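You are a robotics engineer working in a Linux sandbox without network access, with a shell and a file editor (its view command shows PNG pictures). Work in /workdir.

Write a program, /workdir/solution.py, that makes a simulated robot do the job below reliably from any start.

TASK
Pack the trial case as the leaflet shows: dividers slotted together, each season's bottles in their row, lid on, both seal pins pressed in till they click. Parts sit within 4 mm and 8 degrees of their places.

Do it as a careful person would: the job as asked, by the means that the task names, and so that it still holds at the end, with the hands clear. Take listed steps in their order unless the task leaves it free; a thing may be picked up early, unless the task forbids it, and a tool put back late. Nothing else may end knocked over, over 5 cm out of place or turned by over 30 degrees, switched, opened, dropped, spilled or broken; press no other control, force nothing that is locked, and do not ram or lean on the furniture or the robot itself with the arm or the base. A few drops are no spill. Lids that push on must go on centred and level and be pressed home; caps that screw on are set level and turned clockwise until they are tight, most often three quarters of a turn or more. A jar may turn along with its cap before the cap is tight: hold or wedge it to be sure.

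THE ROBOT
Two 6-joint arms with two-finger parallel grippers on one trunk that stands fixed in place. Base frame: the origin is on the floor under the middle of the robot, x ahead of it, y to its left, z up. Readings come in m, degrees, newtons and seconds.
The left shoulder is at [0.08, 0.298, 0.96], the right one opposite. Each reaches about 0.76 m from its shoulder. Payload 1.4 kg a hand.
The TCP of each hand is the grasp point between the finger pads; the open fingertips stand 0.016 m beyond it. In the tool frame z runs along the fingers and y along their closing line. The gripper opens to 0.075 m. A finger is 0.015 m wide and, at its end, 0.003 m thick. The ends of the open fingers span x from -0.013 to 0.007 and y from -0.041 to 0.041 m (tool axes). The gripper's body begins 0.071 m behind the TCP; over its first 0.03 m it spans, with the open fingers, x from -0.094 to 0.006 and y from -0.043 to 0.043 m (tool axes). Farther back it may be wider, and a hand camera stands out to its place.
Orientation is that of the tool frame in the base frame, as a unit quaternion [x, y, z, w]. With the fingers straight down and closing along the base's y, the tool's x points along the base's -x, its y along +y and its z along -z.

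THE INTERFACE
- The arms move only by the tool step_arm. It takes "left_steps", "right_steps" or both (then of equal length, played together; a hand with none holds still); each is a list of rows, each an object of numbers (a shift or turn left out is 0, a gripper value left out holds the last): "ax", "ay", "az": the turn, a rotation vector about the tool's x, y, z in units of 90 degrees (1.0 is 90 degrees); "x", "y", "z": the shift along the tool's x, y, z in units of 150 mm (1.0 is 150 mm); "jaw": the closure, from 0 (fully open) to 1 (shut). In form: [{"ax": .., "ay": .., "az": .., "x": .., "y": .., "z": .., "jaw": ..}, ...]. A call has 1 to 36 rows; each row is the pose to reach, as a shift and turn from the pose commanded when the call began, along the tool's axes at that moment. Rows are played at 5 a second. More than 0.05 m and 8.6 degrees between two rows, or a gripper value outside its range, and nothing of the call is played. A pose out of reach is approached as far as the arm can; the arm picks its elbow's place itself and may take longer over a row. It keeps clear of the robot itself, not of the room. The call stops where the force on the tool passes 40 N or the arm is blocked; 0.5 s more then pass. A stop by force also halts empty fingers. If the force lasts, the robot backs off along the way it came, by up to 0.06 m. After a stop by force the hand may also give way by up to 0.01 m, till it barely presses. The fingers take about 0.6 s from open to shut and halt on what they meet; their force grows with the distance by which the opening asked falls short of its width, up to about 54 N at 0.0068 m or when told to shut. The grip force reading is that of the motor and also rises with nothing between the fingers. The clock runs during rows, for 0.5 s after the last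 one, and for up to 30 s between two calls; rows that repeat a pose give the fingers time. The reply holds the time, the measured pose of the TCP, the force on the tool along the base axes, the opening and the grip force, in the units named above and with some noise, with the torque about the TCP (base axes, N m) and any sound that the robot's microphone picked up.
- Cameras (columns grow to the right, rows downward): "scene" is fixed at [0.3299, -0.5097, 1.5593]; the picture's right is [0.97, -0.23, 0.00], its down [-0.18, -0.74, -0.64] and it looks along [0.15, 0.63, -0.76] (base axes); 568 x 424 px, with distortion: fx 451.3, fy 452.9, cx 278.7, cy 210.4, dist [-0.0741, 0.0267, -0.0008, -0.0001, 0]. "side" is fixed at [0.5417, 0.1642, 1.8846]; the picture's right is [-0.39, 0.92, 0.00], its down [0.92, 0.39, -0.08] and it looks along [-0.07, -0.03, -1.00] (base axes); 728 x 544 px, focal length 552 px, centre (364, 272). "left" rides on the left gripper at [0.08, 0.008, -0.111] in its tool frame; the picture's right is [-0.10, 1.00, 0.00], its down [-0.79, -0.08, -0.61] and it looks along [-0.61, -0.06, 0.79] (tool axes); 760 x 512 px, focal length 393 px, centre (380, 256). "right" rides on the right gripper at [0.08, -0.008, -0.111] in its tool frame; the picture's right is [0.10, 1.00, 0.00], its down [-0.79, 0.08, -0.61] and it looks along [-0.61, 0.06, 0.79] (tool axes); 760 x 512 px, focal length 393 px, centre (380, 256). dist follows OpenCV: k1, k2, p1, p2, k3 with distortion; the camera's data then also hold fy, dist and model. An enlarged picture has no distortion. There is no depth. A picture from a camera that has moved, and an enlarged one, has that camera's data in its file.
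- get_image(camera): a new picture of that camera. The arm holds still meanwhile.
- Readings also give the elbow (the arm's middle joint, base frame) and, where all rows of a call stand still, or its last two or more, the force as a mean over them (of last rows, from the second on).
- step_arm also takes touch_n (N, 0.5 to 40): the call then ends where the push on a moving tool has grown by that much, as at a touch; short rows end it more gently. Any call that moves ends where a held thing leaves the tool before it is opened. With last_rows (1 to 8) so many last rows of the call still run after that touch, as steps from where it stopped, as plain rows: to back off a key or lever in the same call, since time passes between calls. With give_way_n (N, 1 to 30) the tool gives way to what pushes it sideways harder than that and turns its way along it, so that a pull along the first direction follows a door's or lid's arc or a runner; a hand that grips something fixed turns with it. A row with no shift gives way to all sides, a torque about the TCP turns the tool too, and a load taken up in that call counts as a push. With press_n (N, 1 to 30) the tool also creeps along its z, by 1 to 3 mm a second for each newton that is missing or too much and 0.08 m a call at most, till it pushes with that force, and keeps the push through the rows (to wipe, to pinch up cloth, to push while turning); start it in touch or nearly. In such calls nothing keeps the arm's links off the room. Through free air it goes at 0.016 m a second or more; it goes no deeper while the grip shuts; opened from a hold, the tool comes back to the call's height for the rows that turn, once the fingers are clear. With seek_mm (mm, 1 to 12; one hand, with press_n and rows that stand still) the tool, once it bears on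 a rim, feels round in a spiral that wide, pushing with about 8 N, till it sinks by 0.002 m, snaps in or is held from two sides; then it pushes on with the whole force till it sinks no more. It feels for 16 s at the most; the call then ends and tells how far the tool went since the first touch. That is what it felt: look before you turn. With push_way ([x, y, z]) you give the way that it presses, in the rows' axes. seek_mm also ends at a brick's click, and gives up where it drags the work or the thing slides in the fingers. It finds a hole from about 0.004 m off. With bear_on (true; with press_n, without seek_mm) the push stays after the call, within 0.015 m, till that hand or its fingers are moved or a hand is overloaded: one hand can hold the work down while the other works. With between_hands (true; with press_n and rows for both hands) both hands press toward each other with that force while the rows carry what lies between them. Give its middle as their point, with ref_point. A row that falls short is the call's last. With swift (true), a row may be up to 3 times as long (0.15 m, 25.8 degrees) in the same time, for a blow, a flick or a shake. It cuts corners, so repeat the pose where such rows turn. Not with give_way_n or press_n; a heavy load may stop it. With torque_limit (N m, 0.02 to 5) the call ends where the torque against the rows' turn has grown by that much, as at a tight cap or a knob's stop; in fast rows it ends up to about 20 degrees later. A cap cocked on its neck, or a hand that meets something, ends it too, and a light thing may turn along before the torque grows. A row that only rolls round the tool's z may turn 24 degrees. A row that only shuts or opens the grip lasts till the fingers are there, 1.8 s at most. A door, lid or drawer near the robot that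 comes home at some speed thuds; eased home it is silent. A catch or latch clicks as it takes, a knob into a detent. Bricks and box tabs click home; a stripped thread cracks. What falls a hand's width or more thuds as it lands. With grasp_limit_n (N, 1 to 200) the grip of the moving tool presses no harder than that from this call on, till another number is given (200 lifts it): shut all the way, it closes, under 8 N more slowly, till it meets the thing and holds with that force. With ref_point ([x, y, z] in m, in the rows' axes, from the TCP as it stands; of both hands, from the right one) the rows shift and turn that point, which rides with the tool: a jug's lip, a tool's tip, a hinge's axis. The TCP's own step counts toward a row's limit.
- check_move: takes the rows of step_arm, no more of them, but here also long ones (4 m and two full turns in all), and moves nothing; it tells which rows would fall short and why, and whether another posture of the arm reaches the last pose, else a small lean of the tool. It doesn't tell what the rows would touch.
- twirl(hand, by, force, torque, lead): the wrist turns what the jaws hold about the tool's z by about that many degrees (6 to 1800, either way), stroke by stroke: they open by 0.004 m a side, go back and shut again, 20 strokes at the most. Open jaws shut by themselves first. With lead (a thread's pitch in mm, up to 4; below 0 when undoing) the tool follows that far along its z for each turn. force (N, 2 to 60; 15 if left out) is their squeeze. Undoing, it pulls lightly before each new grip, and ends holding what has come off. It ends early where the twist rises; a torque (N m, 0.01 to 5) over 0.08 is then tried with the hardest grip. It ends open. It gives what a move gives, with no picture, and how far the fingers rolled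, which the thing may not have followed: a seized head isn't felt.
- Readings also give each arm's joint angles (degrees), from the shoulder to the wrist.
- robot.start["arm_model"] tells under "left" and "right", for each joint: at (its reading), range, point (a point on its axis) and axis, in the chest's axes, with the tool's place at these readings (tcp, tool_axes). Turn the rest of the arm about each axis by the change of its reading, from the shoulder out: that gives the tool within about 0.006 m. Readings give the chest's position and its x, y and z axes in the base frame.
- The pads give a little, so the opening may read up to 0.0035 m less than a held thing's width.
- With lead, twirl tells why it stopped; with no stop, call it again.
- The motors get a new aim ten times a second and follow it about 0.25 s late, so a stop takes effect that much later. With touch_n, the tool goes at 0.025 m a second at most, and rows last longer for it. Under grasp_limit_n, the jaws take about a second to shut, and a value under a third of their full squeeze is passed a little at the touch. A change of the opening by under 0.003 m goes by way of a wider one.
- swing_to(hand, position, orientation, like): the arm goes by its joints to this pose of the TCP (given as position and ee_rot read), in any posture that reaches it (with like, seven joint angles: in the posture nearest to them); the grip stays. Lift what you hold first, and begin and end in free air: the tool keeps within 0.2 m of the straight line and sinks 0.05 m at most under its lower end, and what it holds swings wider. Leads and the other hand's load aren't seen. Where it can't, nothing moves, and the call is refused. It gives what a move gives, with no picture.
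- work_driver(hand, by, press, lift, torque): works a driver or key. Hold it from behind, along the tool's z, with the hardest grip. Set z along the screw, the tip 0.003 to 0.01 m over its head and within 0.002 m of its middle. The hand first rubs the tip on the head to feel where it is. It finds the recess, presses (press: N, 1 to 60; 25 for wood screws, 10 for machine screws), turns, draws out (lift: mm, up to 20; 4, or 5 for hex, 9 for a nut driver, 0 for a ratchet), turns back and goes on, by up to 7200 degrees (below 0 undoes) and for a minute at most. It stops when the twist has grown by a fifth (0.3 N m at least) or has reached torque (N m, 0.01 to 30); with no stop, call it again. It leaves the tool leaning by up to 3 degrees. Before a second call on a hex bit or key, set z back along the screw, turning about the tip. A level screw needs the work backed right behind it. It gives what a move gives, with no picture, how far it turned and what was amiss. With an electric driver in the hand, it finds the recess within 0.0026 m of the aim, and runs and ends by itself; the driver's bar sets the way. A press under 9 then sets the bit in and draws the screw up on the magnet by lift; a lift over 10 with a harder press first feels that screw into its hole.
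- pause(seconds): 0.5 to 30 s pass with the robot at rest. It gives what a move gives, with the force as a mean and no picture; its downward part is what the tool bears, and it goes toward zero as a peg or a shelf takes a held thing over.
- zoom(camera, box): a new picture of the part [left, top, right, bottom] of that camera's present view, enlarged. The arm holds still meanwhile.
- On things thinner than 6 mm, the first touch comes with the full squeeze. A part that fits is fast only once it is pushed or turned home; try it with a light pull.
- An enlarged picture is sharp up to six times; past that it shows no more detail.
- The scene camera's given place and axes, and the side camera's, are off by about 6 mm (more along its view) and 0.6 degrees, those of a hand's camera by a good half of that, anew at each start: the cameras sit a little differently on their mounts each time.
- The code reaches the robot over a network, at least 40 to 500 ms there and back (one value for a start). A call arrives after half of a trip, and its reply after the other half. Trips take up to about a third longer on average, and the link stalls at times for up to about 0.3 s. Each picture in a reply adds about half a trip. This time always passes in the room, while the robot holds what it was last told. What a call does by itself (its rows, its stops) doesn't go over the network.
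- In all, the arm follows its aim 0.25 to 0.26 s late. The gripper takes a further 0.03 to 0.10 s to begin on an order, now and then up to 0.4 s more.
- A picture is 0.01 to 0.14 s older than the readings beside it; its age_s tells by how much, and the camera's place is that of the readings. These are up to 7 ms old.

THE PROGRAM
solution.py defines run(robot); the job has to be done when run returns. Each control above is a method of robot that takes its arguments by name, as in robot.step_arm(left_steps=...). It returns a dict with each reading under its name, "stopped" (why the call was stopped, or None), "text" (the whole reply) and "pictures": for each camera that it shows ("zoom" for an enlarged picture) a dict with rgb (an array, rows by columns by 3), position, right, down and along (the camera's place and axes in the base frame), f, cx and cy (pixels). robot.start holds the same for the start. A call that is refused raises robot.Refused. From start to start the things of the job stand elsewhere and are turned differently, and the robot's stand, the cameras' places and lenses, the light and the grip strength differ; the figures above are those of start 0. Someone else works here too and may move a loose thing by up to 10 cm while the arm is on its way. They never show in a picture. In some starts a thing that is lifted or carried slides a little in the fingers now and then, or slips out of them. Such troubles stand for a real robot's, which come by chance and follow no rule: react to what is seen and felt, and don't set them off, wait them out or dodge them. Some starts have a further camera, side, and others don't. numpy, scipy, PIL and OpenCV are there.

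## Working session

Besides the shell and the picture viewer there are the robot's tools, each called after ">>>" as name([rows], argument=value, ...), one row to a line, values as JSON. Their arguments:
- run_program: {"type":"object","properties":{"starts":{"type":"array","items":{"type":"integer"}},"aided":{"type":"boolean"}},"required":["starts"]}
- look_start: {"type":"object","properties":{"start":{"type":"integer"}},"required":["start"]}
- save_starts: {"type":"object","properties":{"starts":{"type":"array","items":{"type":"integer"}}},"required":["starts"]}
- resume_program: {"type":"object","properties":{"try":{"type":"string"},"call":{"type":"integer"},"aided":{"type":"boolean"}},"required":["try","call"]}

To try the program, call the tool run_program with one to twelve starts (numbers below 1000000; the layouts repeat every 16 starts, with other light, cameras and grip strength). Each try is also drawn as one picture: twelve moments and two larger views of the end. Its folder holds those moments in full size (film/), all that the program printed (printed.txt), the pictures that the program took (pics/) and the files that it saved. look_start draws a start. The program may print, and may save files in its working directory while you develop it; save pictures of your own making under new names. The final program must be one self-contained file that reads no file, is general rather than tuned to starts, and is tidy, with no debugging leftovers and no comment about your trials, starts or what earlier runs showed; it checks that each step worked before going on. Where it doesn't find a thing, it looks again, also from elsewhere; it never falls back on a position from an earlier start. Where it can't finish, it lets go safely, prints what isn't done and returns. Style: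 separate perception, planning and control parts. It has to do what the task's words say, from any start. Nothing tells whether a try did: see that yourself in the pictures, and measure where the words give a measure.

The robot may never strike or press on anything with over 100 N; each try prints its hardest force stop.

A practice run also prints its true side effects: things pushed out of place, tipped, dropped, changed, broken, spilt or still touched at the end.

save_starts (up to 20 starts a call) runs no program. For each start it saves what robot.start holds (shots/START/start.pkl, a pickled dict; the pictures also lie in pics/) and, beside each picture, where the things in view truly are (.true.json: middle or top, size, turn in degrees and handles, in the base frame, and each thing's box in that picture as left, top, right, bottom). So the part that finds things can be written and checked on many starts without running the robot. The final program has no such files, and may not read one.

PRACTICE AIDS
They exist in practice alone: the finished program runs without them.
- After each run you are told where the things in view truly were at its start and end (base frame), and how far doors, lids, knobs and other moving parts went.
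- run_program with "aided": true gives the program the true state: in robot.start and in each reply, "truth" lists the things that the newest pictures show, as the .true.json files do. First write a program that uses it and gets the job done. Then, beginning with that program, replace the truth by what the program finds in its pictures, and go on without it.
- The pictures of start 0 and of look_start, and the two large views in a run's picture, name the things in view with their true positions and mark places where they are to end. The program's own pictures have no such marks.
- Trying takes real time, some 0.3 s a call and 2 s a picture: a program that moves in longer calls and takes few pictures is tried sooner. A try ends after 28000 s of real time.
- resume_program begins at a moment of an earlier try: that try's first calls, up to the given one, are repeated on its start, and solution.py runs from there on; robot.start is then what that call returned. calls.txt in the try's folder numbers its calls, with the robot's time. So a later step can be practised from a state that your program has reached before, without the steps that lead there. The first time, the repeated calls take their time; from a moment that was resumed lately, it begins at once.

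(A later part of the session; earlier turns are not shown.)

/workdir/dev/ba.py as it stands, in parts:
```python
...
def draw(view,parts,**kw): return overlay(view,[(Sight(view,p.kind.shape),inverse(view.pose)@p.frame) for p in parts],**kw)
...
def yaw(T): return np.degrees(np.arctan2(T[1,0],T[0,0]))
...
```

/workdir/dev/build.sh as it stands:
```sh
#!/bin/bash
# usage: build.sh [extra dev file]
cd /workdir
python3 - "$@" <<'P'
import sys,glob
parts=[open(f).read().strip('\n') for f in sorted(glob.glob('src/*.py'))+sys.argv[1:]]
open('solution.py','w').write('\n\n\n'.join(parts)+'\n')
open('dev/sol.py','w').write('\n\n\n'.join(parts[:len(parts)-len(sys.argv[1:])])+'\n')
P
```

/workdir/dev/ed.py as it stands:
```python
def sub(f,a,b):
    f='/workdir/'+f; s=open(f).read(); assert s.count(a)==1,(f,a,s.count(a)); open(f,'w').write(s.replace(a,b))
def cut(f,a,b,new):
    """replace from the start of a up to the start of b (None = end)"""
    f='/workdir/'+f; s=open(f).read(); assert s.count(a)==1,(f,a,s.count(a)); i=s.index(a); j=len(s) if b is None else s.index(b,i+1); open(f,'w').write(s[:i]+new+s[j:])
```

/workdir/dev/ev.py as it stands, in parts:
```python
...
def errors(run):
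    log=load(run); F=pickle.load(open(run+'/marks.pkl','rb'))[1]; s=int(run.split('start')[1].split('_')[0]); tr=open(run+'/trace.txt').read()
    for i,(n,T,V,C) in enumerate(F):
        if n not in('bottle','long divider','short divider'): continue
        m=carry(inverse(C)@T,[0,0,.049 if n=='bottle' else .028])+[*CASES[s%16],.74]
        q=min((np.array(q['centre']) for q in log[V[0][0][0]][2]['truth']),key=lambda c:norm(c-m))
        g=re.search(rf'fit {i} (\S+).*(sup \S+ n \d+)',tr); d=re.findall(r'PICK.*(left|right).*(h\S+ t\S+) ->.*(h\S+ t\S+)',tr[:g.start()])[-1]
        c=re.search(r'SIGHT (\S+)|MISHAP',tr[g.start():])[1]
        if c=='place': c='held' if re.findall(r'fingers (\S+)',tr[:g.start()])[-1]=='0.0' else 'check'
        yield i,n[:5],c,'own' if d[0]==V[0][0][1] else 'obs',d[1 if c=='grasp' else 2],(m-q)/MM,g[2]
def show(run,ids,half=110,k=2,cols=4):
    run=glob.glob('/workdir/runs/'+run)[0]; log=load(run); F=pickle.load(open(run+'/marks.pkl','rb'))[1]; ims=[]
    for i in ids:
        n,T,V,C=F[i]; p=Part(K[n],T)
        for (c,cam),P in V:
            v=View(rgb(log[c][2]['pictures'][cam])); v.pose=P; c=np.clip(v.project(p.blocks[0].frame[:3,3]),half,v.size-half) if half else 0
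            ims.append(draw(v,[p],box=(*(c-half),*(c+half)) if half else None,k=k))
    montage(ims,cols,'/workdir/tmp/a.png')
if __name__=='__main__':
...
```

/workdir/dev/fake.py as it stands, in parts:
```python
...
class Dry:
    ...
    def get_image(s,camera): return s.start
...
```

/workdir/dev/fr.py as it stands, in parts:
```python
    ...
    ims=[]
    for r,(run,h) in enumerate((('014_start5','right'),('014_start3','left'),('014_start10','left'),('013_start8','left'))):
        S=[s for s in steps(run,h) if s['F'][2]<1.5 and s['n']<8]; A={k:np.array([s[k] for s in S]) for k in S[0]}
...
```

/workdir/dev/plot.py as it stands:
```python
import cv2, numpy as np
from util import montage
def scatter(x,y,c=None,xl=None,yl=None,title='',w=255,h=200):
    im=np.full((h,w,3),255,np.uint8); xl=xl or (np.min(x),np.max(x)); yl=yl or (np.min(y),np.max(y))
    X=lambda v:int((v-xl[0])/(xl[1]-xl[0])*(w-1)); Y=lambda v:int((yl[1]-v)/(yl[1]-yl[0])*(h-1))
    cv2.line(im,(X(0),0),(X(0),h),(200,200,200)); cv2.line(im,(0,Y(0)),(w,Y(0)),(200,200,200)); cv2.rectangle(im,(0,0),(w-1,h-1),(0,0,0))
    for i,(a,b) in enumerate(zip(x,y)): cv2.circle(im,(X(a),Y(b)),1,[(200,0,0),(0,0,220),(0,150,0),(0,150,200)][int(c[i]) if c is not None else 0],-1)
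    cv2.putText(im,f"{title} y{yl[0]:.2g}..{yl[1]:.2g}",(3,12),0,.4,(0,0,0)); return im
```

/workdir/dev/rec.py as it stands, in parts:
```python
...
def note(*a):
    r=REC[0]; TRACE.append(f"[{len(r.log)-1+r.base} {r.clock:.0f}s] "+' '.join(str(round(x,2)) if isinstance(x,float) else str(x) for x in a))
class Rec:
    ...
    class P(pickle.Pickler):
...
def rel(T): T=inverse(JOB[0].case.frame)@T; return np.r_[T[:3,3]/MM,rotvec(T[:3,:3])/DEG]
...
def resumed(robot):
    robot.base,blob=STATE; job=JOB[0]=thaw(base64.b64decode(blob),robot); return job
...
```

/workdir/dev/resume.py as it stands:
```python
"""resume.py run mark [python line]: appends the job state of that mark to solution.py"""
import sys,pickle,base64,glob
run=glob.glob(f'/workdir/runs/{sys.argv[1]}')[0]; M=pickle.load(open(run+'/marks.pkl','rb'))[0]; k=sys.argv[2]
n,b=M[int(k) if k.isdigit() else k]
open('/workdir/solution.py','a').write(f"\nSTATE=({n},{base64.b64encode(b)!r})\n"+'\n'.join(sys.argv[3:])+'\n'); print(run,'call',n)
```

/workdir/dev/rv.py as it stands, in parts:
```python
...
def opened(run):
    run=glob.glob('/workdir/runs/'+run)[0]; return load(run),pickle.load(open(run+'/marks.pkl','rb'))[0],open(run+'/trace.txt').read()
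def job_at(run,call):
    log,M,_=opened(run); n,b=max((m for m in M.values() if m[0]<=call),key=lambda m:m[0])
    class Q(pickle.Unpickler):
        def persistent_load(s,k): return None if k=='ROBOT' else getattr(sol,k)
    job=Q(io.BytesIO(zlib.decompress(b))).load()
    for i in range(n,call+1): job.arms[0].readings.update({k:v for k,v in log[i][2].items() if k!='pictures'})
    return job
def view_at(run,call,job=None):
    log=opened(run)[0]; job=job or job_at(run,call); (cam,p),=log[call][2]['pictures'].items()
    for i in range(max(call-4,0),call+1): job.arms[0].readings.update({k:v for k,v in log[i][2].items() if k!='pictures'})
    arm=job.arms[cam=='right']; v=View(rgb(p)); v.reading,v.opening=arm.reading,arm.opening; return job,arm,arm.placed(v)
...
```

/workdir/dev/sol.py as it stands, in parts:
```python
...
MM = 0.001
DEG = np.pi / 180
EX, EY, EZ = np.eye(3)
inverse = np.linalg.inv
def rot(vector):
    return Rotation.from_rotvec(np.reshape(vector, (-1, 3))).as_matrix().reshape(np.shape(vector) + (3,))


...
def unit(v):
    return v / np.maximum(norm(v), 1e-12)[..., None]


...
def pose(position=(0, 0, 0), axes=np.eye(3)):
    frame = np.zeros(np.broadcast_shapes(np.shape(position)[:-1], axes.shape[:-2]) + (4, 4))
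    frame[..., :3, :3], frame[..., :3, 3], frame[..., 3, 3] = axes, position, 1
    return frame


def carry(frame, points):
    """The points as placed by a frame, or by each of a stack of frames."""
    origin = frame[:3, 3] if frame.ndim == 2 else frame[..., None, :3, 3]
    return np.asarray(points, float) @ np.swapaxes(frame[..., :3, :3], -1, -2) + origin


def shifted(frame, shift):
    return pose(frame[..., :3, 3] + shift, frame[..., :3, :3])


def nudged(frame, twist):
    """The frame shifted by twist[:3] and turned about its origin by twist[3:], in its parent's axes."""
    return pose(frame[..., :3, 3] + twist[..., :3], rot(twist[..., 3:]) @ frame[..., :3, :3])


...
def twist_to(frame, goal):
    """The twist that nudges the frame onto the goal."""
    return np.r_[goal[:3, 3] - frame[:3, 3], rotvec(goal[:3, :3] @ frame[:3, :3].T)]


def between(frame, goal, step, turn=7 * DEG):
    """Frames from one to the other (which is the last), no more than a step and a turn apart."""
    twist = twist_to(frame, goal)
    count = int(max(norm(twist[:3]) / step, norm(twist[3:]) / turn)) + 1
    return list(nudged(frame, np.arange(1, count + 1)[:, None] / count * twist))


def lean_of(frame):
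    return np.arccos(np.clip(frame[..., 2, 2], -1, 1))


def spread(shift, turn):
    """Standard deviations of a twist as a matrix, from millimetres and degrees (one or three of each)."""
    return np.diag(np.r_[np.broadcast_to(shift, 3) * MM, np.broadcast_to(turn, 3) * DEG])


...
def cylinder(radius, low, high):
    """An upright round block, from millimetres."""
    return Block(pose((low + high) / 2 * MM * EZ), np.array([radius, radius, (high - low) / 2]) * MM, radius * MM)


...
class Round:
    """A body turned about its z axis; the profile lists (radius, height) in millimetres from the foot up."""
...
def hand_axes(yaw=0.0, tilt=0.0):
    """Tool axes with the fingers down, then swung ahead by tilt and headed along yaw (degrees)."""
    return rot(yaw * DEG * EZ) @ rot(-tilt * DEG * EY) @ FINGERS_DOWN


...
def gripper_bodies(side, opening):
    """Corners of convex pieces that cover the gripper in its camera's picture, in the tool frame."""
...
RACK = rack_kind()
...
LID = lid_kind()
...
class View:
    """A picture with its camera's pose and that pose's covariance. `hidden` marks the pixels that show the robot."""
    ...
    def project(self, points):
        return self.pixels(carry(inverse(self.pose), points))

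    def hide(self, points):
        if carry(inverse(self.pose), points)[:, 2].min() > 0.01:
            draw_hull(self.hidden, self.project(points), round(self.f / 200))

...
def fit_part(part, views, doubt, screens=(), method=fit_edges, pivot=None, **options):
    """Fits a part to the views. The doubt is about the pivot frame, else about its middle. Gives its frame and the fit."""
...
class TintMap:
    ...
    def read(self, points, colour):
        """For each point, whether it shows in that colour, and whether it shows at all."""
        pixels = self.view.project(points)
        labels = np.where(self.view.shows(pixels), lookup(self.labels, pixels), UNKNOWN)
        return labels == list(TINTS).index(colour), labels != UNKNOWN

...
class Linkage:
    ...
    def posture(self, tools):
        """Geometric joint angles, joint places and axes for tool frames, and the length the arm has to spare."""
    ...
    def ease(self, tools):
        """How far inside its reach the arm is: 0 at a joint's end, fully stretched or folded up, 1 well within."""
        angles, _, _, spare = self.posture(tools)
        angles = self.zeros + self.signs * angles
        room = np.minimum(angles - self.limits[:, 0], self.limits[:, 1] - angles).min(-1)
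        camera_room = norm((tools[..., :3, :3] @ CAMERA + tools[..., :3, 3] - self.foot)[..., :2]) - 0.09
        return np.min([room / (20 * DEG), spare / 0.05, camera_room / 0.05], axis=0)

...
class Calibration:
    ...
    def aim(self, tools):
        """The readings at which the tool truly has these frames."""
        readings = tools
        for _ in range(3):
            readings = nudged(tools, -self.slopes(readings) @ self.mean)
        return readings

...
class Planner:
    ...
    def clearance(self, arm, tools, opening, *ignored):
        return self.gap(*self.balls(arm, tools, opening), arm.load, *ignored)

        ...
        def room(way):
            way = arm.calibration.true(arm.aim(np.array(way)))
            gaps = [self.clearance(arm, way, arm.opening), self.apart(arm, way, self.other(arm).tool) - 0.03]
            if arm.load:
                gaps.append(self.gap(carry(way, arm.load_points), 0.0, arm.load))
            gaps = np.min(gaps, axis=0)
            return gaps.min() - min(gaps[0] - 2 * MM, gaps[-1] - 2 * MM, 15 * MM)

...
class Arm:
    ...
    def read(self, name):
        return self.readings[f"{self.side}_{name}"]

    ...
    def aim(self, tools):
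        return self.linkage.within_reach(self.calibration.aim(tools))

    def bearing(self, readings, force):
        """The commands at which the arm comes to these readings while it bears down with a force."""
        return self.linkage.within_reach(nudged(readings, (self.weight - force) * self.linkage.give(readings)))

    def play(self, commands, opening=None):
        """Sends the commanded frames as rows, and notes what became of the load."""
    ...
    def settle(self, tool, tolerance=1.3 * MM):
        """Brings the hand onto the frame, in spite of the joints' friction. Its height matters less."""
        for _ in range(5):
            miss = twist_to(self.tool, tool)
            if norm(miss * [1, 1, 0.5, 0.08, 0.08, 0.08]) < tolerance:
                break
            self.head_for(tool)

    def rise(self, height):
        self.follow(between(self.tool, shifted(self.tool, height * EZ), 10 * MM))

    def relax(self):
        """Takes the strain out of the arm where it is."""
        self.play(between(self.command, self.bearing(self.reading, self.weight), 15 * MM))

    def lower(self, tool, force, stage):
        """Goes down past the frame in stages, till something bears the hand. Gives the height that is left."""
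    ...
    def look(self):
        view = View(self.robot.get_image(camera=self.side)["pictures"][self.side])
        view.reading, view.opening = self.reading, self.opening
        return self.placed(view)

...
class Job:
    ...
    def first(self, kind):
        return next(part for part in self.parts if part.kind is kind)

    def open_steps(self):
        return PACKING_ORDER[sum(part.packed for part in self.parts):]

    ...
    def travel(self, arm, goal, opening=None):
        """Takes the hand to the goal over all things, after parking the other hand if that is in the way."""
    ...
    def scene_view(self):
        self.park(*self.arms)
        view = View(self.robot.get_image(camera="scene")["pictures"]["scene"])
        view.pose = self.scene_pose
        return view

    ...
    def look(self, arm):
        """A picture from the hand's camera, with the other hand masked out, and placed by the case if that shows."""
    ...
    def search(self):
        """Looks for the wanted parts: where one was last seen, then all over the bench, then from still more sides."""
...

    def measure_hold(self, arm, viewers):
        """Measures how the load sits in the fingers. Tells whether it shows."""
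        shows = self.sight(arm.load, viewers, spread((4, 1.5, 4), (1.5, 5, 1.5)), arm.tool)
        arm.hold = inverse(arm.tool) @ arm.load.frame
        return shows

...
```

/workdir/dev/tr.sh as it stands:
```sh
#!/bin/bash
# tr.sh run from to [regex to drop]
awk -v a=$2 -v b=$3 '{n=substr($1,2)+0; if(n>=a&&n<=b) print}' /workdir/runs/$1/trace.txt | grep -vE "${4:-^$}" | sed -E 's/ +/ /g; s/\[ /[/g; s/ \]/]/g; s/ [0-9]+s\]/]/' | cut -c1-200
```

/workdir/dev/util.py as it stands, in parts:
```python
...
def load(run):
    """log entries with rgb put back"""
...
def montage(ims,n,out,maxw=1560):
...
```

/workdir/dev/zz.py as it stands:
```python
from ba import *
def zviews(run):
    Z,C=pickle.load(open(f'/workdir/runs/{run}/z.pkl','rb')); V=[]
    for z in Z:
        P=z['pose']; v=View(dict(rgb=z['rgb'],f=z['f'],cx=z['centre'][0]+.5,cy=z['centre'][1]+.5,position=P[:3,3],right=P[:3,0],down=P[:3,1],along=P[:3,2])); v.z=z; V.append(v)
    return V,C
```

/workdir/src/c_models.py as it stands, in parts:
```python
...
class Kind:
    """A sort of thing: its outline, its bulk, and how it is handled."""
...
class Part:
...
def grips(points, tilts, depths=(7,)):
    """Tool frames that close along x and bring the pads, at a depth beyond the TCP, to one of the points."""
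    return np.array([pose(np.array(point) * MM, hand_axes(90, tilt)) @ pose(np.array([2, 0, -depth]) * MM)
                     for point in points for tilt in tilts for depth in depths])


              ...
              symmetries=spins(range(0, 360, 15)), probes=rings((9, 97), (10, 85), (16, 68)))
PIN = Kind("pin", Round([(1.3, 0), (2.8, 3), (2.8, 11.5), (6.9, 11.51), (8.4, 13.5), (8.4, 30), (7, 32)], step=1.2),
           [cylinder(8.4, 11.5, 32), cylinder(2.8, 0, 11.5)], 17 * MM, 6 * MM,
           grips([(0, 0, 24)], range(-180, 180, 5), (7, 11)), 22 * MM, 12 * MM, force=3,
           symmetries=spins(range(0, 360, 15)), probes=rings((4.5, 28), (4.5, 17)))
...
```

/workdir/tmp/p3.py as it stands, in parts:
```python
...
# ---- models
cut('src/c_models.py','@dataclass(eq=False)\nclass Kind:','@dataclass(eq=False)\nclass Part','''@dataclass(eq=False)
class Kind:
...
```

```bash
cd /workdir/dev && export OMP_NUM_THREADS=1 && python3 - <<'E'
from ed import *
cut('src/c_models.py','PIN = Kind(','           grips([(0, 0, 24)]','''PIN = Kind("pin", Round([(1.35, 0), (2.77, 2.9), (2.77, 13), (8.36, 13.01), (8.36, 29.6), (7.95, 30.6), (7, 31)], step=1.2),
           [cylinder(8.4, 13, 31), cylinder(2.8, 0, 13)], 17 * MM, 6 * MM,
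''')
E
./build.sh; python3 - <<'E'
from ev import *
ims=[]
for r in ('014_start3','014_start10','014_start9','013_start0','013_start2','013_start8'):
    run='/workdir/runs/'+r; log=load(run); F=pickle.load(open(run+'/marks.pkl','rb'))[1]; tr=open(run+'/trace.txt').read()
    for i,(n,T,V,C) in enumerate(F):
        if n!='pin': continue
        g=re.search(rf'fit {i} (\S+).*(sup \S+ n \d+)',tr); c=re.search(r'SIGHT (\S+)|MISHAP',tr[g.start():])[1]; p=(inverse(C)@T)[:3,3]/MM
        if abs(abs(p[1])-122)>6 or abs(p[0])>6 or p[2]>58 or c=='measure_hold': continue
        (k,cam),P=V[0]
        if cam=='zoom': continue
        v=View(rgb(log[k][2]['pictures'][cam])); v.pose=P
        T2,f=fit_part(Part(PIN,C@pose((0,np.sign(p[1])*.122,.047))),[v],spread((1,1,3),1),method=search_edges)
        e=unit(v.eye-T[:3,3]); 
        if f.support>.6:
            print(r,i,c,'elev',round(np.degrees(np.arcsin(e[2]))),p,(inverse(C)@T2)[:3,3]/MM,round(f.support,2))
            if e[2]<.72: c0=v.project(Part(PIN,T2).middle); ims.append(draw(v,[],box=(*(c0-45),*(c0+45)),k=3)); cv2.putText(ims[-1],f'{r[4:]} {i} {c}',(3,14),0,.5,(0,0,255))
montage(ims,5,'/workdir/tmp/a.png')
E
```

```text
014_start3 98 place elev 66 [  1.  122.   50.5] [  0.6 122.   51. ] 0.77
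014_start3 100 grasp elev 68 [  0.8 121.3  51.4] [  0.7 121.9  50.9] 0.77
014_start3 101 seal elev 67 [  0.9 121.4  46. ] [  0.7 121.6  46.6] 0.81
014_start3 107 place elev 28 [  -0.9 -123.3   50.3] [  -0.9 -123.3   50.7] 0.73
014_start3 108 place elev 30 [  -1.2 -123.4   50. ] [  -0.7 -121.8   49.4] 0.88
014_start3 109 grasp elev 59 [  -1.  -125.1   50.3] [  -0.5 -124.4   51.9] 0.85
014_start10 97 place elev 62 [  0.8 121.   49.9] [  0.7 121.2  49.7] 0.76
014_start10 99 grasp elev 68 [  0.5 121.7  52.3] [  0.4 122.5  51.5] 0.86
014_start10 100 seal elev 65 [  0.2 121.3  47. ] [  0.2 121.6  47.1] 0.76
014_start10 114 place elev 40 [   0.8 -123.3   49.5] [   0.9 -122.8   50.9] 0.86
014_start10 115 place elev 40 [   0.5 -124.5   50.5] [   0.3 -122.4   51.3] 0.6
014_start10 116 grasp elev 58 [   0.5 -125.7   50. ] [   0.4 -122.6   51.3] 0.61
014_start9 146 place elev 64 [  0.7 121.5  51.8] [ -0.2 122.   51. ] 0.82
014_start9 148 grasp elev 66 [  0.4 120.8  53.1] [ -0.3 122.5  50.4] 0.71
014_start9 149 seal elev 66 [  0.9 120.1  48.5] [  0.3 121.2  46.9] 0.75
014_start9 225 place elev 34 [  -0.3 -122.9   49.4] [  -0.7 -123.4   50.4] 0.81
014_start9 226 place elev 30 [  -0.4 -124.    50.4] [  -0.1 -122.9   50.6] 0.87
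014_start9 227 grasp elev 41 [  -0.5 -124.3   50.3] [  -0.3 -123.3   50.4] 0.78
014_start9 228 seal elev 37 [   0.  -123.7   44.8] [   0.2 -122.9   45.5] 0.75
013_start0 111 place elev 61 [  0.5 121.   49. ] [  0.5 120.9  49. ] 0.66
013_start0 113 grasp elev 64 [  0.5 118.8  50.8] [  0.6 120.6  48.4] 0.73
013_start0 118 place elev 26 [   1.8 -120.9   49. ] [   0.5 -121.8   50.2] 0.82
013_start0 119 place elev 30 [   0.4 -120.8   48.5] [  -0.2 -121.7   49. ] 0.89
013_start0 120 grasp elev 35 [   1.1 -121.    48.7] [   0.4 -122.6   49.6] 0.79
013_start0 121 seal elev 33 [   0.4 -121.5   43.8] [   0.4 -122.5   44.8] 0.76
013_start2 94 place elev 59 [  0.  122.6  48.3] [  0.2 121.8  49.4] 0.62
013_start2 96 grasp elev 65 [ -0.4 121.3  50.1] [ -0.2 121.8  49.7] 0.75
013_start2 97 seal elev 64 [  0.3 120.3  45.4] [  0.4 121.   44.7] 0.74
013_start2 101 place elev 30 [   0.3 -124.4   49. ] [  -0.4 -124.1   49.7] 0.77
013_start2 102 place elev 33 [   0.2 -122.1   48.7] [   0.  -123.3   49.5] 0.83
013_start2 103 grasp elev 44 [  -0.1 -122.9   49. ] [   0.  -122.7   48.5] 0.81
013_start2 104 seal elev 41 [  -0.2 -122.4   45.1] [   0.1 -122.5   45.3] 0.8
013_start8 94 place elev 62 [  0.4 122.   49.7] [  0.4 121.7  50.1] 0.72
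013_start8 96 grasp elev 65 [  0.4 120.1  50.5] [  0.4 121.1  48.8] 0.88
013_start8 97 seal elev 62 [  0.5 120.8  46.1] [  0.7 121.2  45.6] 0.65
013_start8 102 place elev 30 [   1.6 -121.8   49.2] [   0.5 -122.4   49.9] 0.85
013_start8 103 grasp elev 63 [   0.3 -121.6   52.5] [   0.2 -121.9   52.3] 0.77
013_start8 104 seal elev 63 [   0.3 -120.7   46.3] [   0.3 -121.1   46.4] 0.68
```

View /workdir/tmp/a.png

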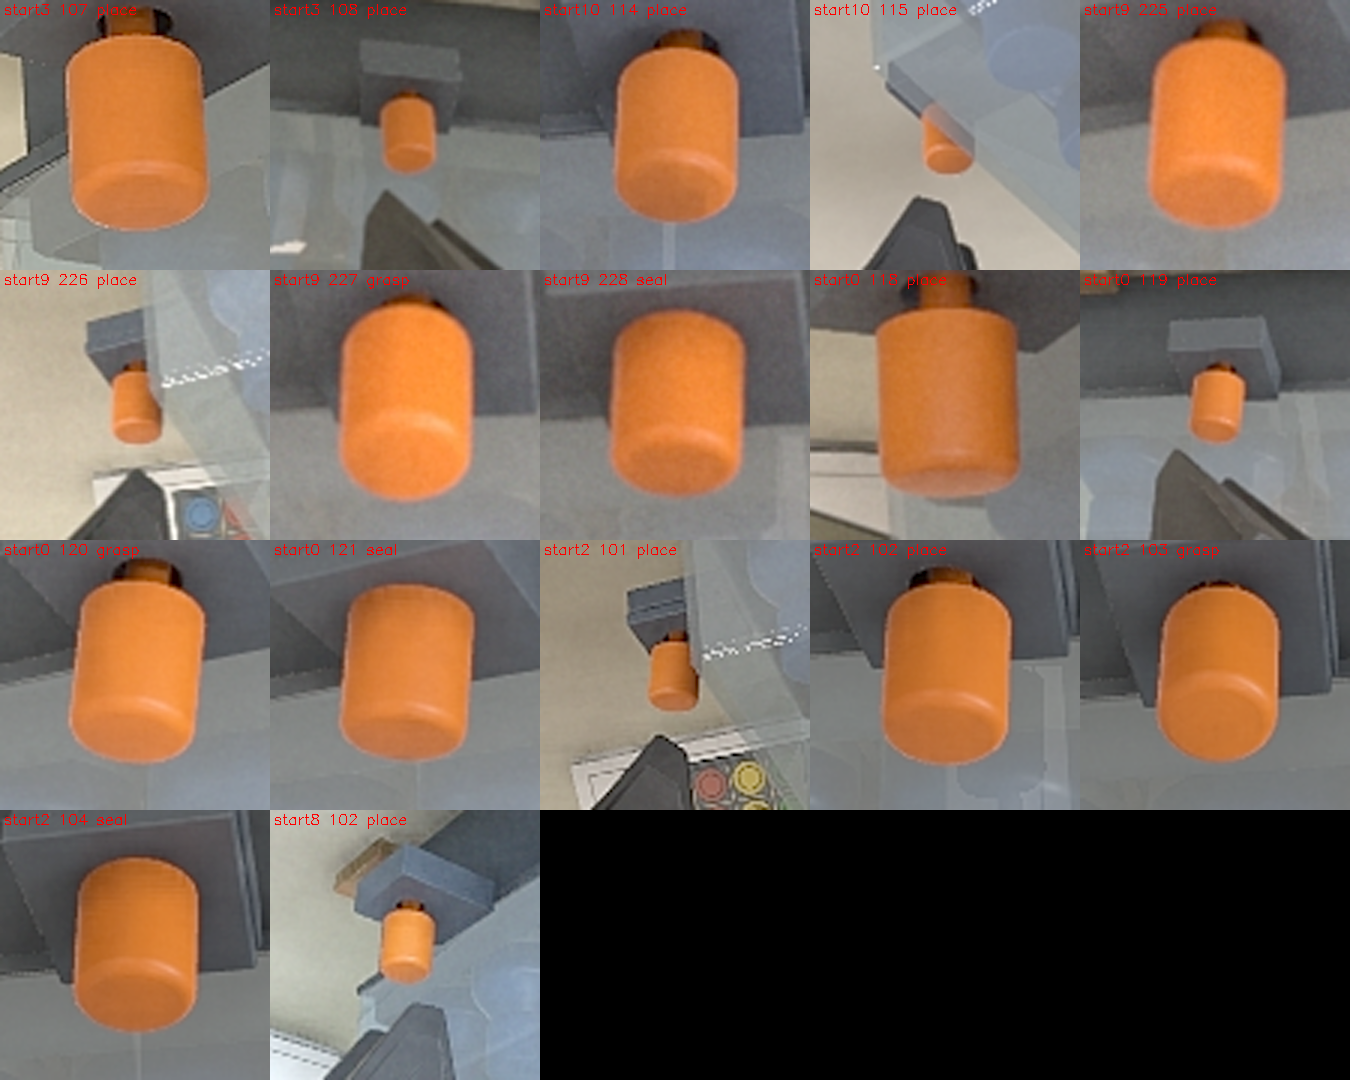

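```bash
cd /workdir/dev && export OMP_NUM_THREADS=1 && grep -h "SIGHT place lid" ../runs/01[34]*/trace.txt | sed -E 's/ +/ /g' | cut -c1-90; python3 - <<'E'
from zz import *
from rv import *
V,C=zviews('016_start5'); ims=[]
for i in (4,5,6,8):
    v=V[i]; T=v.z['tool']; p=Part(PIN,pose(v.z['point']-(.02175*EZ if i<6 else 0)))
    for body in gripper_bodies('right',v.z['opening']): v.hide(carry(T,body))
    F,f=fit_part(p,[v],spread((2.5,1,2.5),(1,8,1)),method=search_edges,pivot=T@pose((-.002,0,.009)))
    print(i,f.twist/U,np.sqrt(np.diag(f.covariance))/U,f.support,(inverse(C)@F)[:3,3]/MM,lean_of(F)/DEG); c=v.project(Part(PIN,F).middle); ims.append(draw(v,[Part(PIN,F)],box=(*(c-180),*(c+180))))
    if i>5:
        v=V[i+1]; c=v.project(Part(PIN,F).middle); ims.append(draw(v,[Part(PIN,F)],box=(*(c-180),*(c+180))))
for c in (560,565):
    job,arm,v=view_at('014_start5',c); c=v.project(carry(arm.tool,.012*EZ)); ims.append(draw(v,[],box=(*(c-60),*(c+60)),k=3))
montage(ims,4,'/workdir/tmp/a.png')
E
```

```text
[604 1076s] SIGHT place lid [-176. -301.6 64.3 -0.2 1.8 179.5]
[616 1091s] SIGHT place lid [-175.4 -298.1 -0.1 0.2 0.4 179.8]
[627 1116s] SIGHT place lid [ 0.3 2.7 116.5 -0.7 -0.6 -179.8]
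[638 1130s] SIGHT place lid [ -0.1 -0.7 53.1 -0.2 0.2 -179.9]
[602 1067s] SIGHT place lid [ -0.5 5.9 118.8 0.2 -1.1 179.8]
[610 1077s] SIGHT place lid [ -0.8 -0.8 52.8 -0.5 -0.1 -179.8]
[484 974s] SIGHT place lid [ 2.4 -9.4 110.6 -1.1 -1.6 180. ]
[533 1043s] SIGHT place lid [ 3.1 -1.3 53.6 0.1 0.4 179.9]
[500 885s] SIGHT place lid [ -0.6 0.7 118.2 -0.3 3.5 -179.6]
[510 896s] SIGHT place lid [ -0.4 -0.4 52.9 -0.3 -0.2 -179.7]
[628 993s] SIGHT place lid [ 3.1 -9.9 115.2 0.1 -2.2 179.9]
[638 1004s] SIGHT place lid [ -0.1 -0.1 52. -0.4 -0.2 -179.7]
[492 846s] SIGHT place lid [ -0.4 -3. 114.3 -0.5 1.5 -179.3]
[502 857s] SIGHT place lid [ -0.9 -0.3 52.4 -0.4 -0.2 -179.9]
[494 1048s] SIGHT place lid [ 0.2 -0.2 52.3 -0.3 -0.2 -180. ]
[483 1016s] SIGHT place lid [ -1.1 -0.3 52.7 -0.5 -0.2 -179.8]
[550 1073s] SIGHT place lid [ -0.2 -2.3 52.4 -0.8 -0.2 -179.9]
[610 1006s] SIGHT place lid [ -0.6 -0.9 52.5 -0.5 -0.1 -179.9]
4 [ 0.5 -0.4 -4.5  0.4  0.2 -0.3] [0.2 0.2 0.3 0.7 0.5 0.8] 0.8148148148148148 [ -69.4 -367.7    0.8] 0.541635192676405
5 [-0.4 -0.1 -5.1  0.3  0.7 -0.2] [0.2 0.2 0.3 0.7 0.5 0.8] 0.8909090909090909 [ -69.9 -367.7   27.6] 0.8268405513440965
6 [-0.6  0.1 -4.7  0.1  0.4 -0.1] [0.3 0.2 0.5 0.8 0.6 0.8] 0.7446808510638298 [  -0.9 -124.3   75.7] 0.4051025493521987
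8 [-0.5  0.1 -4.6  0.2  0.6 -0.2] [0.3 0.2 0.5 0.8 0.6 0.8] 0.8571428571428571 [  -0.4 -124.    64.7] 0.6391783458115559
```

View /workdir/tmp/a.png

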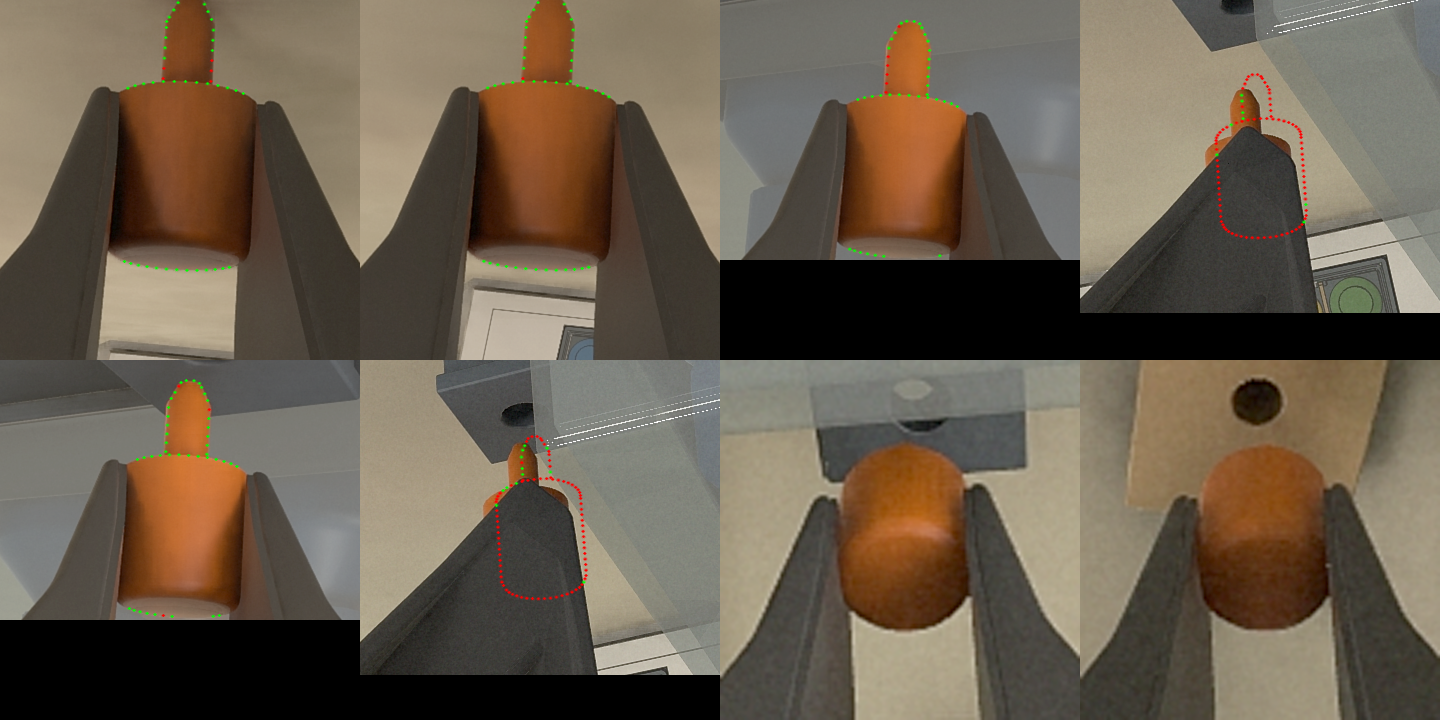

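```bash
cd /workdir/dev && cat > st.py <<'E'
"""st.py runglob: steering statistics"""
import sys,glob,re,numpy as np,collections
np.set_printoptions(precision=1,suppress=True,linewidth=200)
S=collections.defaultdict(list); N=collections.Counter()
for r in sorted(glob.glob('/workdir/runs/'+sys.argv[1])):
    kind=None; last=None
    for l in open(r+'/trace.txt'):
        if m:=re.search(r'PICK (\w+)',l): kind=m[1]; N[kind,'picks']+=1
        if m:=re.search(r' go (\w+) \w+ miss \[(.*?)\].*F \[(.*?)\]',l):
            last=np.array(m[2].split(),float); F=np.array(m[3].split(),float); N[kind,'calls']+=1
            if m[1]=='lower' and F[2]<1: S[kind,'lower xy'].append(np.hypot(*last[:2]))
        if 'fingers 0.0' in l: S[kind,'grasp xy'].append(np.hypot(*last[:2])); S[kind,'grasp z'].append(abs(last[2]))
        if m:=re.search(r'LOWER (\S+) push (\S+)',l):
            N[kind,'catch']+=float(m[1])>4.5; S[kind,'push'].append(float(m[2]))
for k in ('long','short','bottle','lid','pin'):
    if N[k,'picks']: print(k,*[f"{n} {N[k,n]}" for n in('picks','catch','calls')],*[f"| {n} {np.percentile(S[k,n] or [0],[50,90,100])}" for n in('grasp xy','grasp z','lower xy','push')])
E
python3 st.py '014*'
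```

```text
long picks 12 catch 9 calls 180 | grasp xy [0.8 0.9 1.2] | grasp z [0.5 1.2 1.2] | lower xy [0.5 0.9 1.5] | push [ 4.7 15.  15.3]
short picks 18 catch 0 calls 183 | grasp xy [0.7 1.1 1.2] | grasp z [0.6 1.1 1.3] | lower xy [0.5 0.9 1.3] | push [3.2 4.6 4.7]
bottle picks 79 catch 21 calls 1049 | grasp xy [0.6 1.  1.3] | grasp z [0.6 1.5 2.4] | lower xy [0.6 1.5 5.7] | push [2.7 4.1 8.1]
lid picks 5 catch 1 calls 49 | grasp xy [0.9 0.9 0.9] | grasp z [0.5 0.8 1. ] | lower xy [0.7 1.2 1.3] | push [3.  4.8 5.8]
pin picks 19 catch 159 calls 1553 | grasp xy [0.7 1.1 1.2] | grasp z [0.8 1.6 2.4] | lower xy [1.1 2.3 3.7] | push [5.  6.5 9.2]
```

```bash
cd /workdir/dev && export OMP_NUM_THREADS=1
python3 - <<'E'
from rv import *
ims=[]
for r,c in (('014_start14',486),('014_start15',600)):
    job=job_at(r,c); lid=job.first(LID); L=job.arms[0]; print(r,[m[0] for m in opened(r)[1].items() if m[1][0]<=c][-1],[m[0] for m in opened(r)[1].values() if m[0]<=c][-1],lid.frame[:3,3]/MM,yaw(lid.frame),L.linkage.foot/MM,job.first(RACK).frame[:3,3]/MM,len(job.open_steps()),np.array(L.linkage.lengths)/MM,L.linkage.crossing/MM,L.linkage.limits[3:].ravel()/DEG)
    for sw in (0,15,30,45,60):
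        G=grips([(0,y,70) for y in (0,-12,-24,-32)],range(0,81,5))
        T=np.concatenate([nudged((lid.frame@LID.symmetries@G[:,None]).reshape(-1,4,4),np.r_[0,0,0,s*sw*DEG*EZ]) for s in (-1,1)])
        sp=L.linkage.posture(L.calibration.aim(T))[3]; room=job.planner.clearance(L,T,.075,lid); ok=room>.002
        i=np.argmax(np.where(ok,sp,-1)); print(sw,'spare',round(sp[i]/MM),'tilt',round(np.degrees(np.arccos(-T[i,2,2]))),'room',round(room[i]/MM),'ease',L.linkage.ease(L.calibration.aim(T[i])).round(2),'unlimited',round(sp.max()/MM))
    f=sorted(glob.glob(f'/workdir/runs/{r}/pics/*scene.png'))[-1]; ims.append(cv2.imread(f))
montage(ims,2,'/workdir/tmp/a.png')
E
```

```text
014_start14 18 483 [764.  565.4 740. ] 22.708970156359907 [ 60.1 300.  918.9] [470.9 490.1 740. ] 3 [264.1 252.2  74. ] [ -44.    -0.  -166.3] [ -88.   88.    2.  178. -118.  118.]
0 spare -222 tilt 0 room 50 ease -4.45 unlimited -222
15 spare -171 tilt 70 room 11 ease -3.41 unlimited -159
30 spare -101 tilt 70 room 11 ease -2.01 unlimited -83
45 spare -57 tilt 70 room 11 ease -1.15 unlimited -44
60 spare -28 tilt 70 room 11 ease -0.57 unlimited -15
014_start15 21 596 [789.1 502.1 740. ] 86.77841886591646 [ 60.  299.9 919.1] [476.7 430.7 740. ] 3 [264.  252.2  73.9] [ -44.     0.1 -166.4] [ -88.   88.    2.  178. -118.  118.]
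0 spare 17 tilt 70 room 11 ease 0.33 unlimited 31
15 spare 28 tilt 70 room 11 ease 0.55 unlimited 42
30 spare 25 tilt 70 room 11 ease 0.51 unlimited 39
45 spare 10 tilt 70 room 11 ease 0.2 unlimited 23
60 spare -17 tilt 70 room 11 ease -0.34 unlimited -5
```

View /workdir/tmp/a.png

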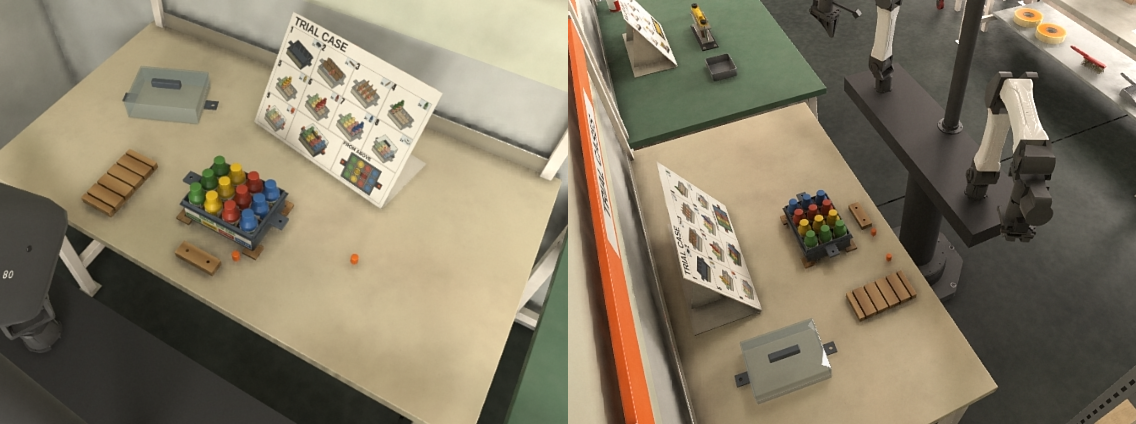

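```bash
cd /workdir && cat > dev/e7.py <<'E'
def pad_poses(job,lid,roll,opening,spots,shift,inner=True):
    arm=job.arms[0]; out=[]
    for yaw in range(-30,61,5):
      for tilt in range(40,81,5):
        for s in (-1,1):
          ax=hand_axes(yaw,tilt)@rot(s*roll*DEG*EZ); up=np.sign(ax[2,1])
          tip=np.array([6 if roll<80 else 0,up*opening/2,15])*MM
          out+=[pose(p-ax@tip,ax) for p in carry(lid.frame,np.array(spots)*MM)]
    T=np.array(out); P=job.planner
    room=np.minimum(P.clearance(arm,T,opening*MM,lid),P.clearance(arm,shifted(T,shift),opening*MM,lid)); own=P.clearance(arm,shifted(T,8*MM*EZ),opening*MM)
    ease=arm.linkage.ease(arm.calibration.aim(T)); w=np.minimum(np.minimum(room/.012,own/.005),np.minimum(ease/.3,1))+.1*T[:,2,2]; i=np.argmax(w)
    note('POSE',roll,'room',room[i]/MM,own[i]/MM,'ease',ease[i],'tilt',np.degrees(np.arccos(-T[i,2,2]))); return T[i]
def where(job,lid):
    old=lid.frame; lid.frame,f=fit_part(lid,[job.scene_view()],spread((20,20,0),(0,0,10)),method=search_edges); note('LID',twist_to(old,lid.frame)/U,f.support)
def main(robot):
    job=resumed(robot); arm=job.arms[0]; lid=job.first(LID); where(job,lid)
    for roll,opening,spots,force in ((90,50,[(-65,y,55) for y in (-30,0,30)],6),(30,75,[(-55,y,55) for y in (-55,55)],6),(1,2,[(-55,y,55) for y in (-75,0,75)],10)):
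        shift=-.025*unit((lid.middle-arm.linkage.foot)*[1,1,0])
        T=pad_poses(job,lid,roll,opening,spots,shift)
        job.travel(arm,shifted(T,.02*EZ),opening*MM); arm.settle(shifted(T,.012*EZ)); arm.lower(shifted(T,-8*MM*EZ),2.5,8*MM); arm.look(); robot.get_image(camera='scene')
        way=[arm.reading]*3+between(arm.reading,shifted(arm.reading,shift),4*MM); arm.play(arm.bearing(np.array(way[:3]),force)); note('F0',arm.read('wrist_force'),rel(arm.tool)); arm.play(arm.bearing(np.array(way),force)); note('F1',arm.read('wrist_force'),rel(arm.tool))
        arm.look(); arm.relax(); arm.rise(.06); where(job,lid)
E
dev/build.sh dev/rec.py dev/e7.py; python3 dev/resume.py 014_start14 18
```

```text
/workdir/runs/014_start14 call 483
```

>>> resume_program(try="runs/014_start14", call=483, aided=true)

```text
start 14: the program ran to its end; ended at 1101 s after 53 calls; force stops 0; side effects: none; picture: runs/017_start14/film.png
truly, at the start (base frame, m): long divider middle [0.493, 0.49, 0.774], turned -90.0 degrees; long divider middle [0.529, 0.49, 0.774], turned -90.0 degrees; short divider middle [0.385, 0.49, 0.774], turned -90.0 degrees; short divider middle [0.421, 0.49, 0.774], turned -90.0 degrees; short divider middle [0.457, 0.49, 0.774], turned -90.0 degrees; spring feed bottle middle [0.477, -0.357, 0.789], turned 108.0 degrees; spring feed bottle middle [0.489, -0.002, 0.789], turned -140.0 degrees; spring feed bottle middle [0.378, 0.381, 0.789], turned 65.0 degrees; summer feed bottle middle [0.499, -0.165, 0.789], turned 168.0 degrees; summer feed bottle middle [0.402, -0.23, 0.789], turned -157.0 degrees; summer feed bottle middle [0.662, -0.154, 0.789], turned 78.0 degrees; autumn feed bottle middle [0.485, -0.077, 0.789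], turned 43.0 degrees; autumn feed bottle middle [0.576, -0.276, 0.789], turned -108.0 degrees; autumn feed bottle middle [0.374, 0.049, 0.789], turned 131.0 degrees; winter feed bottle middle [0.637, 0.006, 0.789], turned -53.0 degrees; winter feed bottle middle [0.371, -0.061, 0.789], turned -99.0 degrees
truly, at the end (base frame, m): long divider middle [0.554, 0.201, 0.772], turned 90.0 degrees; long divider middle [0.508, 0.201, 0.772], turned 90.0 degrees; short divider middle [0.531, 0.154, 0.772], turned 180.0 degrees; short divider middle [0.532, 0.201, 0.772], turned -180.0 degrees; short divider middle [0.532, 0.247, 0.772], turned 180.0 degrees; spring feed bottle middle [0.487, 0.27, 0.793], turned -177.0 degrees; spring feed bottle middle [0.533, 0.269, 0.793], turned -124.0 degrees; spring feed bottle middle [0.578, 0.268, 0.793], turned 50.0 degrees; summer feed bottle middle [0.533, 0.224, 0.793], turned -87.0 degrees; summer feed bottle middle [0.578, 0.223, 0.793], turned -67.0 degrees; summer feed bottle middle [0.486, 0.225, 0.793], turned 108.0 degrees; autumn feed bottle middle [0.533, 0.178, 0.793], turned 133.0 degrees; autumn feed bottle middle [0.485, 0.177, 0.793], turned -63.0 degrees; autumn feed bottle middle [0.578, 0.176, 0.793], turned 176.0 degrees; winter feed bottle middle [0.485, 0.131, 0.793], turned -37.0 degrees; winter feed bottle middle [0.578, 0.131, 0.793], turned -54.0 degrees
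he arm was blocked (hand on something outside); the commanded pose is now the measured one
```

```bash
cd /workdir && dev/tr.sh 017_start14 0 9999 " go |cam |fit " | head -30; ls runs/017_start14/pics | grep png | tail -14 | tr '\n' ' '; cd dev; python3 - <<'E'
from ba import *
fs=sorted(glob.glob('/workdir/runs/017_start14/pics/*.png'),key=lambda f:int(os.path.basename(f).split('_')[0]))[-12:]
ims=[cv2.imread(f) for f in fs]
ims=[cv2.resize(i[:200,:297],(380,256)) if 'scene' in f else cv2.resize(i,(380,256)) for i,f in zip(ims,fs)]
montage(ims,4,'/workdir/tmp/a.png')
E
```

```text
[486] LID [0.2 -1.2 0. 0. 0. 0.7] 0.97
[486] POSE 90 room 13.58 7.5 ease 0.4 tilt 55.0
[493] LOWER 2.84 push 2.9
[496] F0 [-2.9, -0.2, 6.7] [154.4 318.1 36.2 99.4 81.5 47.6]
[497] F1 [7.8, 2.7, 0.5] [134. 312.4 37. 98.9 81.1 48.8]
[502] LID [-9.8 -10.8 0. 0. 0. -5.1] 0.98
[502] POSE 30 room 14.92 7.5 ease 1.07 tilt 65.0
[514] LOWER -1.4 push 3.0
[517] F0 [-2.8, -0.8, 7.1] [145.8 264.7 38.2 59.7 92.5 7.1]
[518] F1 [2.3, 0.2, 3.1] [126.5 258.6 37.8 59.9 92.1 8.5]
[523] LID [-11.2 -9.9 0. 0. 0. -4.5] 0.98
[523] POSE 1 room 20.45 7.42 ease 0.33 tilt 65.0
[533] LOWER 5.36 push 3.5
[536] STOP stopped in row 5 (left hand): the arm was blocked (hand on something outside); the commanded pose is now the measured one
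[536] MISHAP the left arm stopped in row 5 (left hand): the arm was blocked (hand on something outside); the commanded pose is now the measured one
[536] Traceback (most recent call last):
 File "solution.py", line 1905, in run
 try: main(robot)
 ~~~~^^^^^^^
 File "solution.py", line 1933, in main
 way=[arm.reading]*3+between(arm.reading,shifted(arm.reading,shift),4*MM); arm.play(arm.bearing(np.array(way[:3]),force)); note('F0',arm.read('wrist_force'),rel(arm.tool)); arm.play(arm.bearing(np.arr
 ~~~~~~~~^^^^^^^^^^^^^^^^^^^^^^^^^^^^^^^^^^^^^^
 File "solution.py", line 1873, in new
 r=old(*a,**k)
 File "solution.py", line 1414, in play
 raise Mishap(f"the {self.side} arm {reply['stopped']}")
<run_path>.Mishap: the left arm stopped in row 5 (left hand): the arm was blocked (hand on something outside); the commanded pose is now the measured one

[536] real 106.68 cpu 6.09
534_right.png 537_scene.png 545_left.png 546_scene.png 549_left.png 553_scene.png 566_left.png 567_scene.png 570_left.png 574_scene.png 585_left.png 586_scene.png 
```

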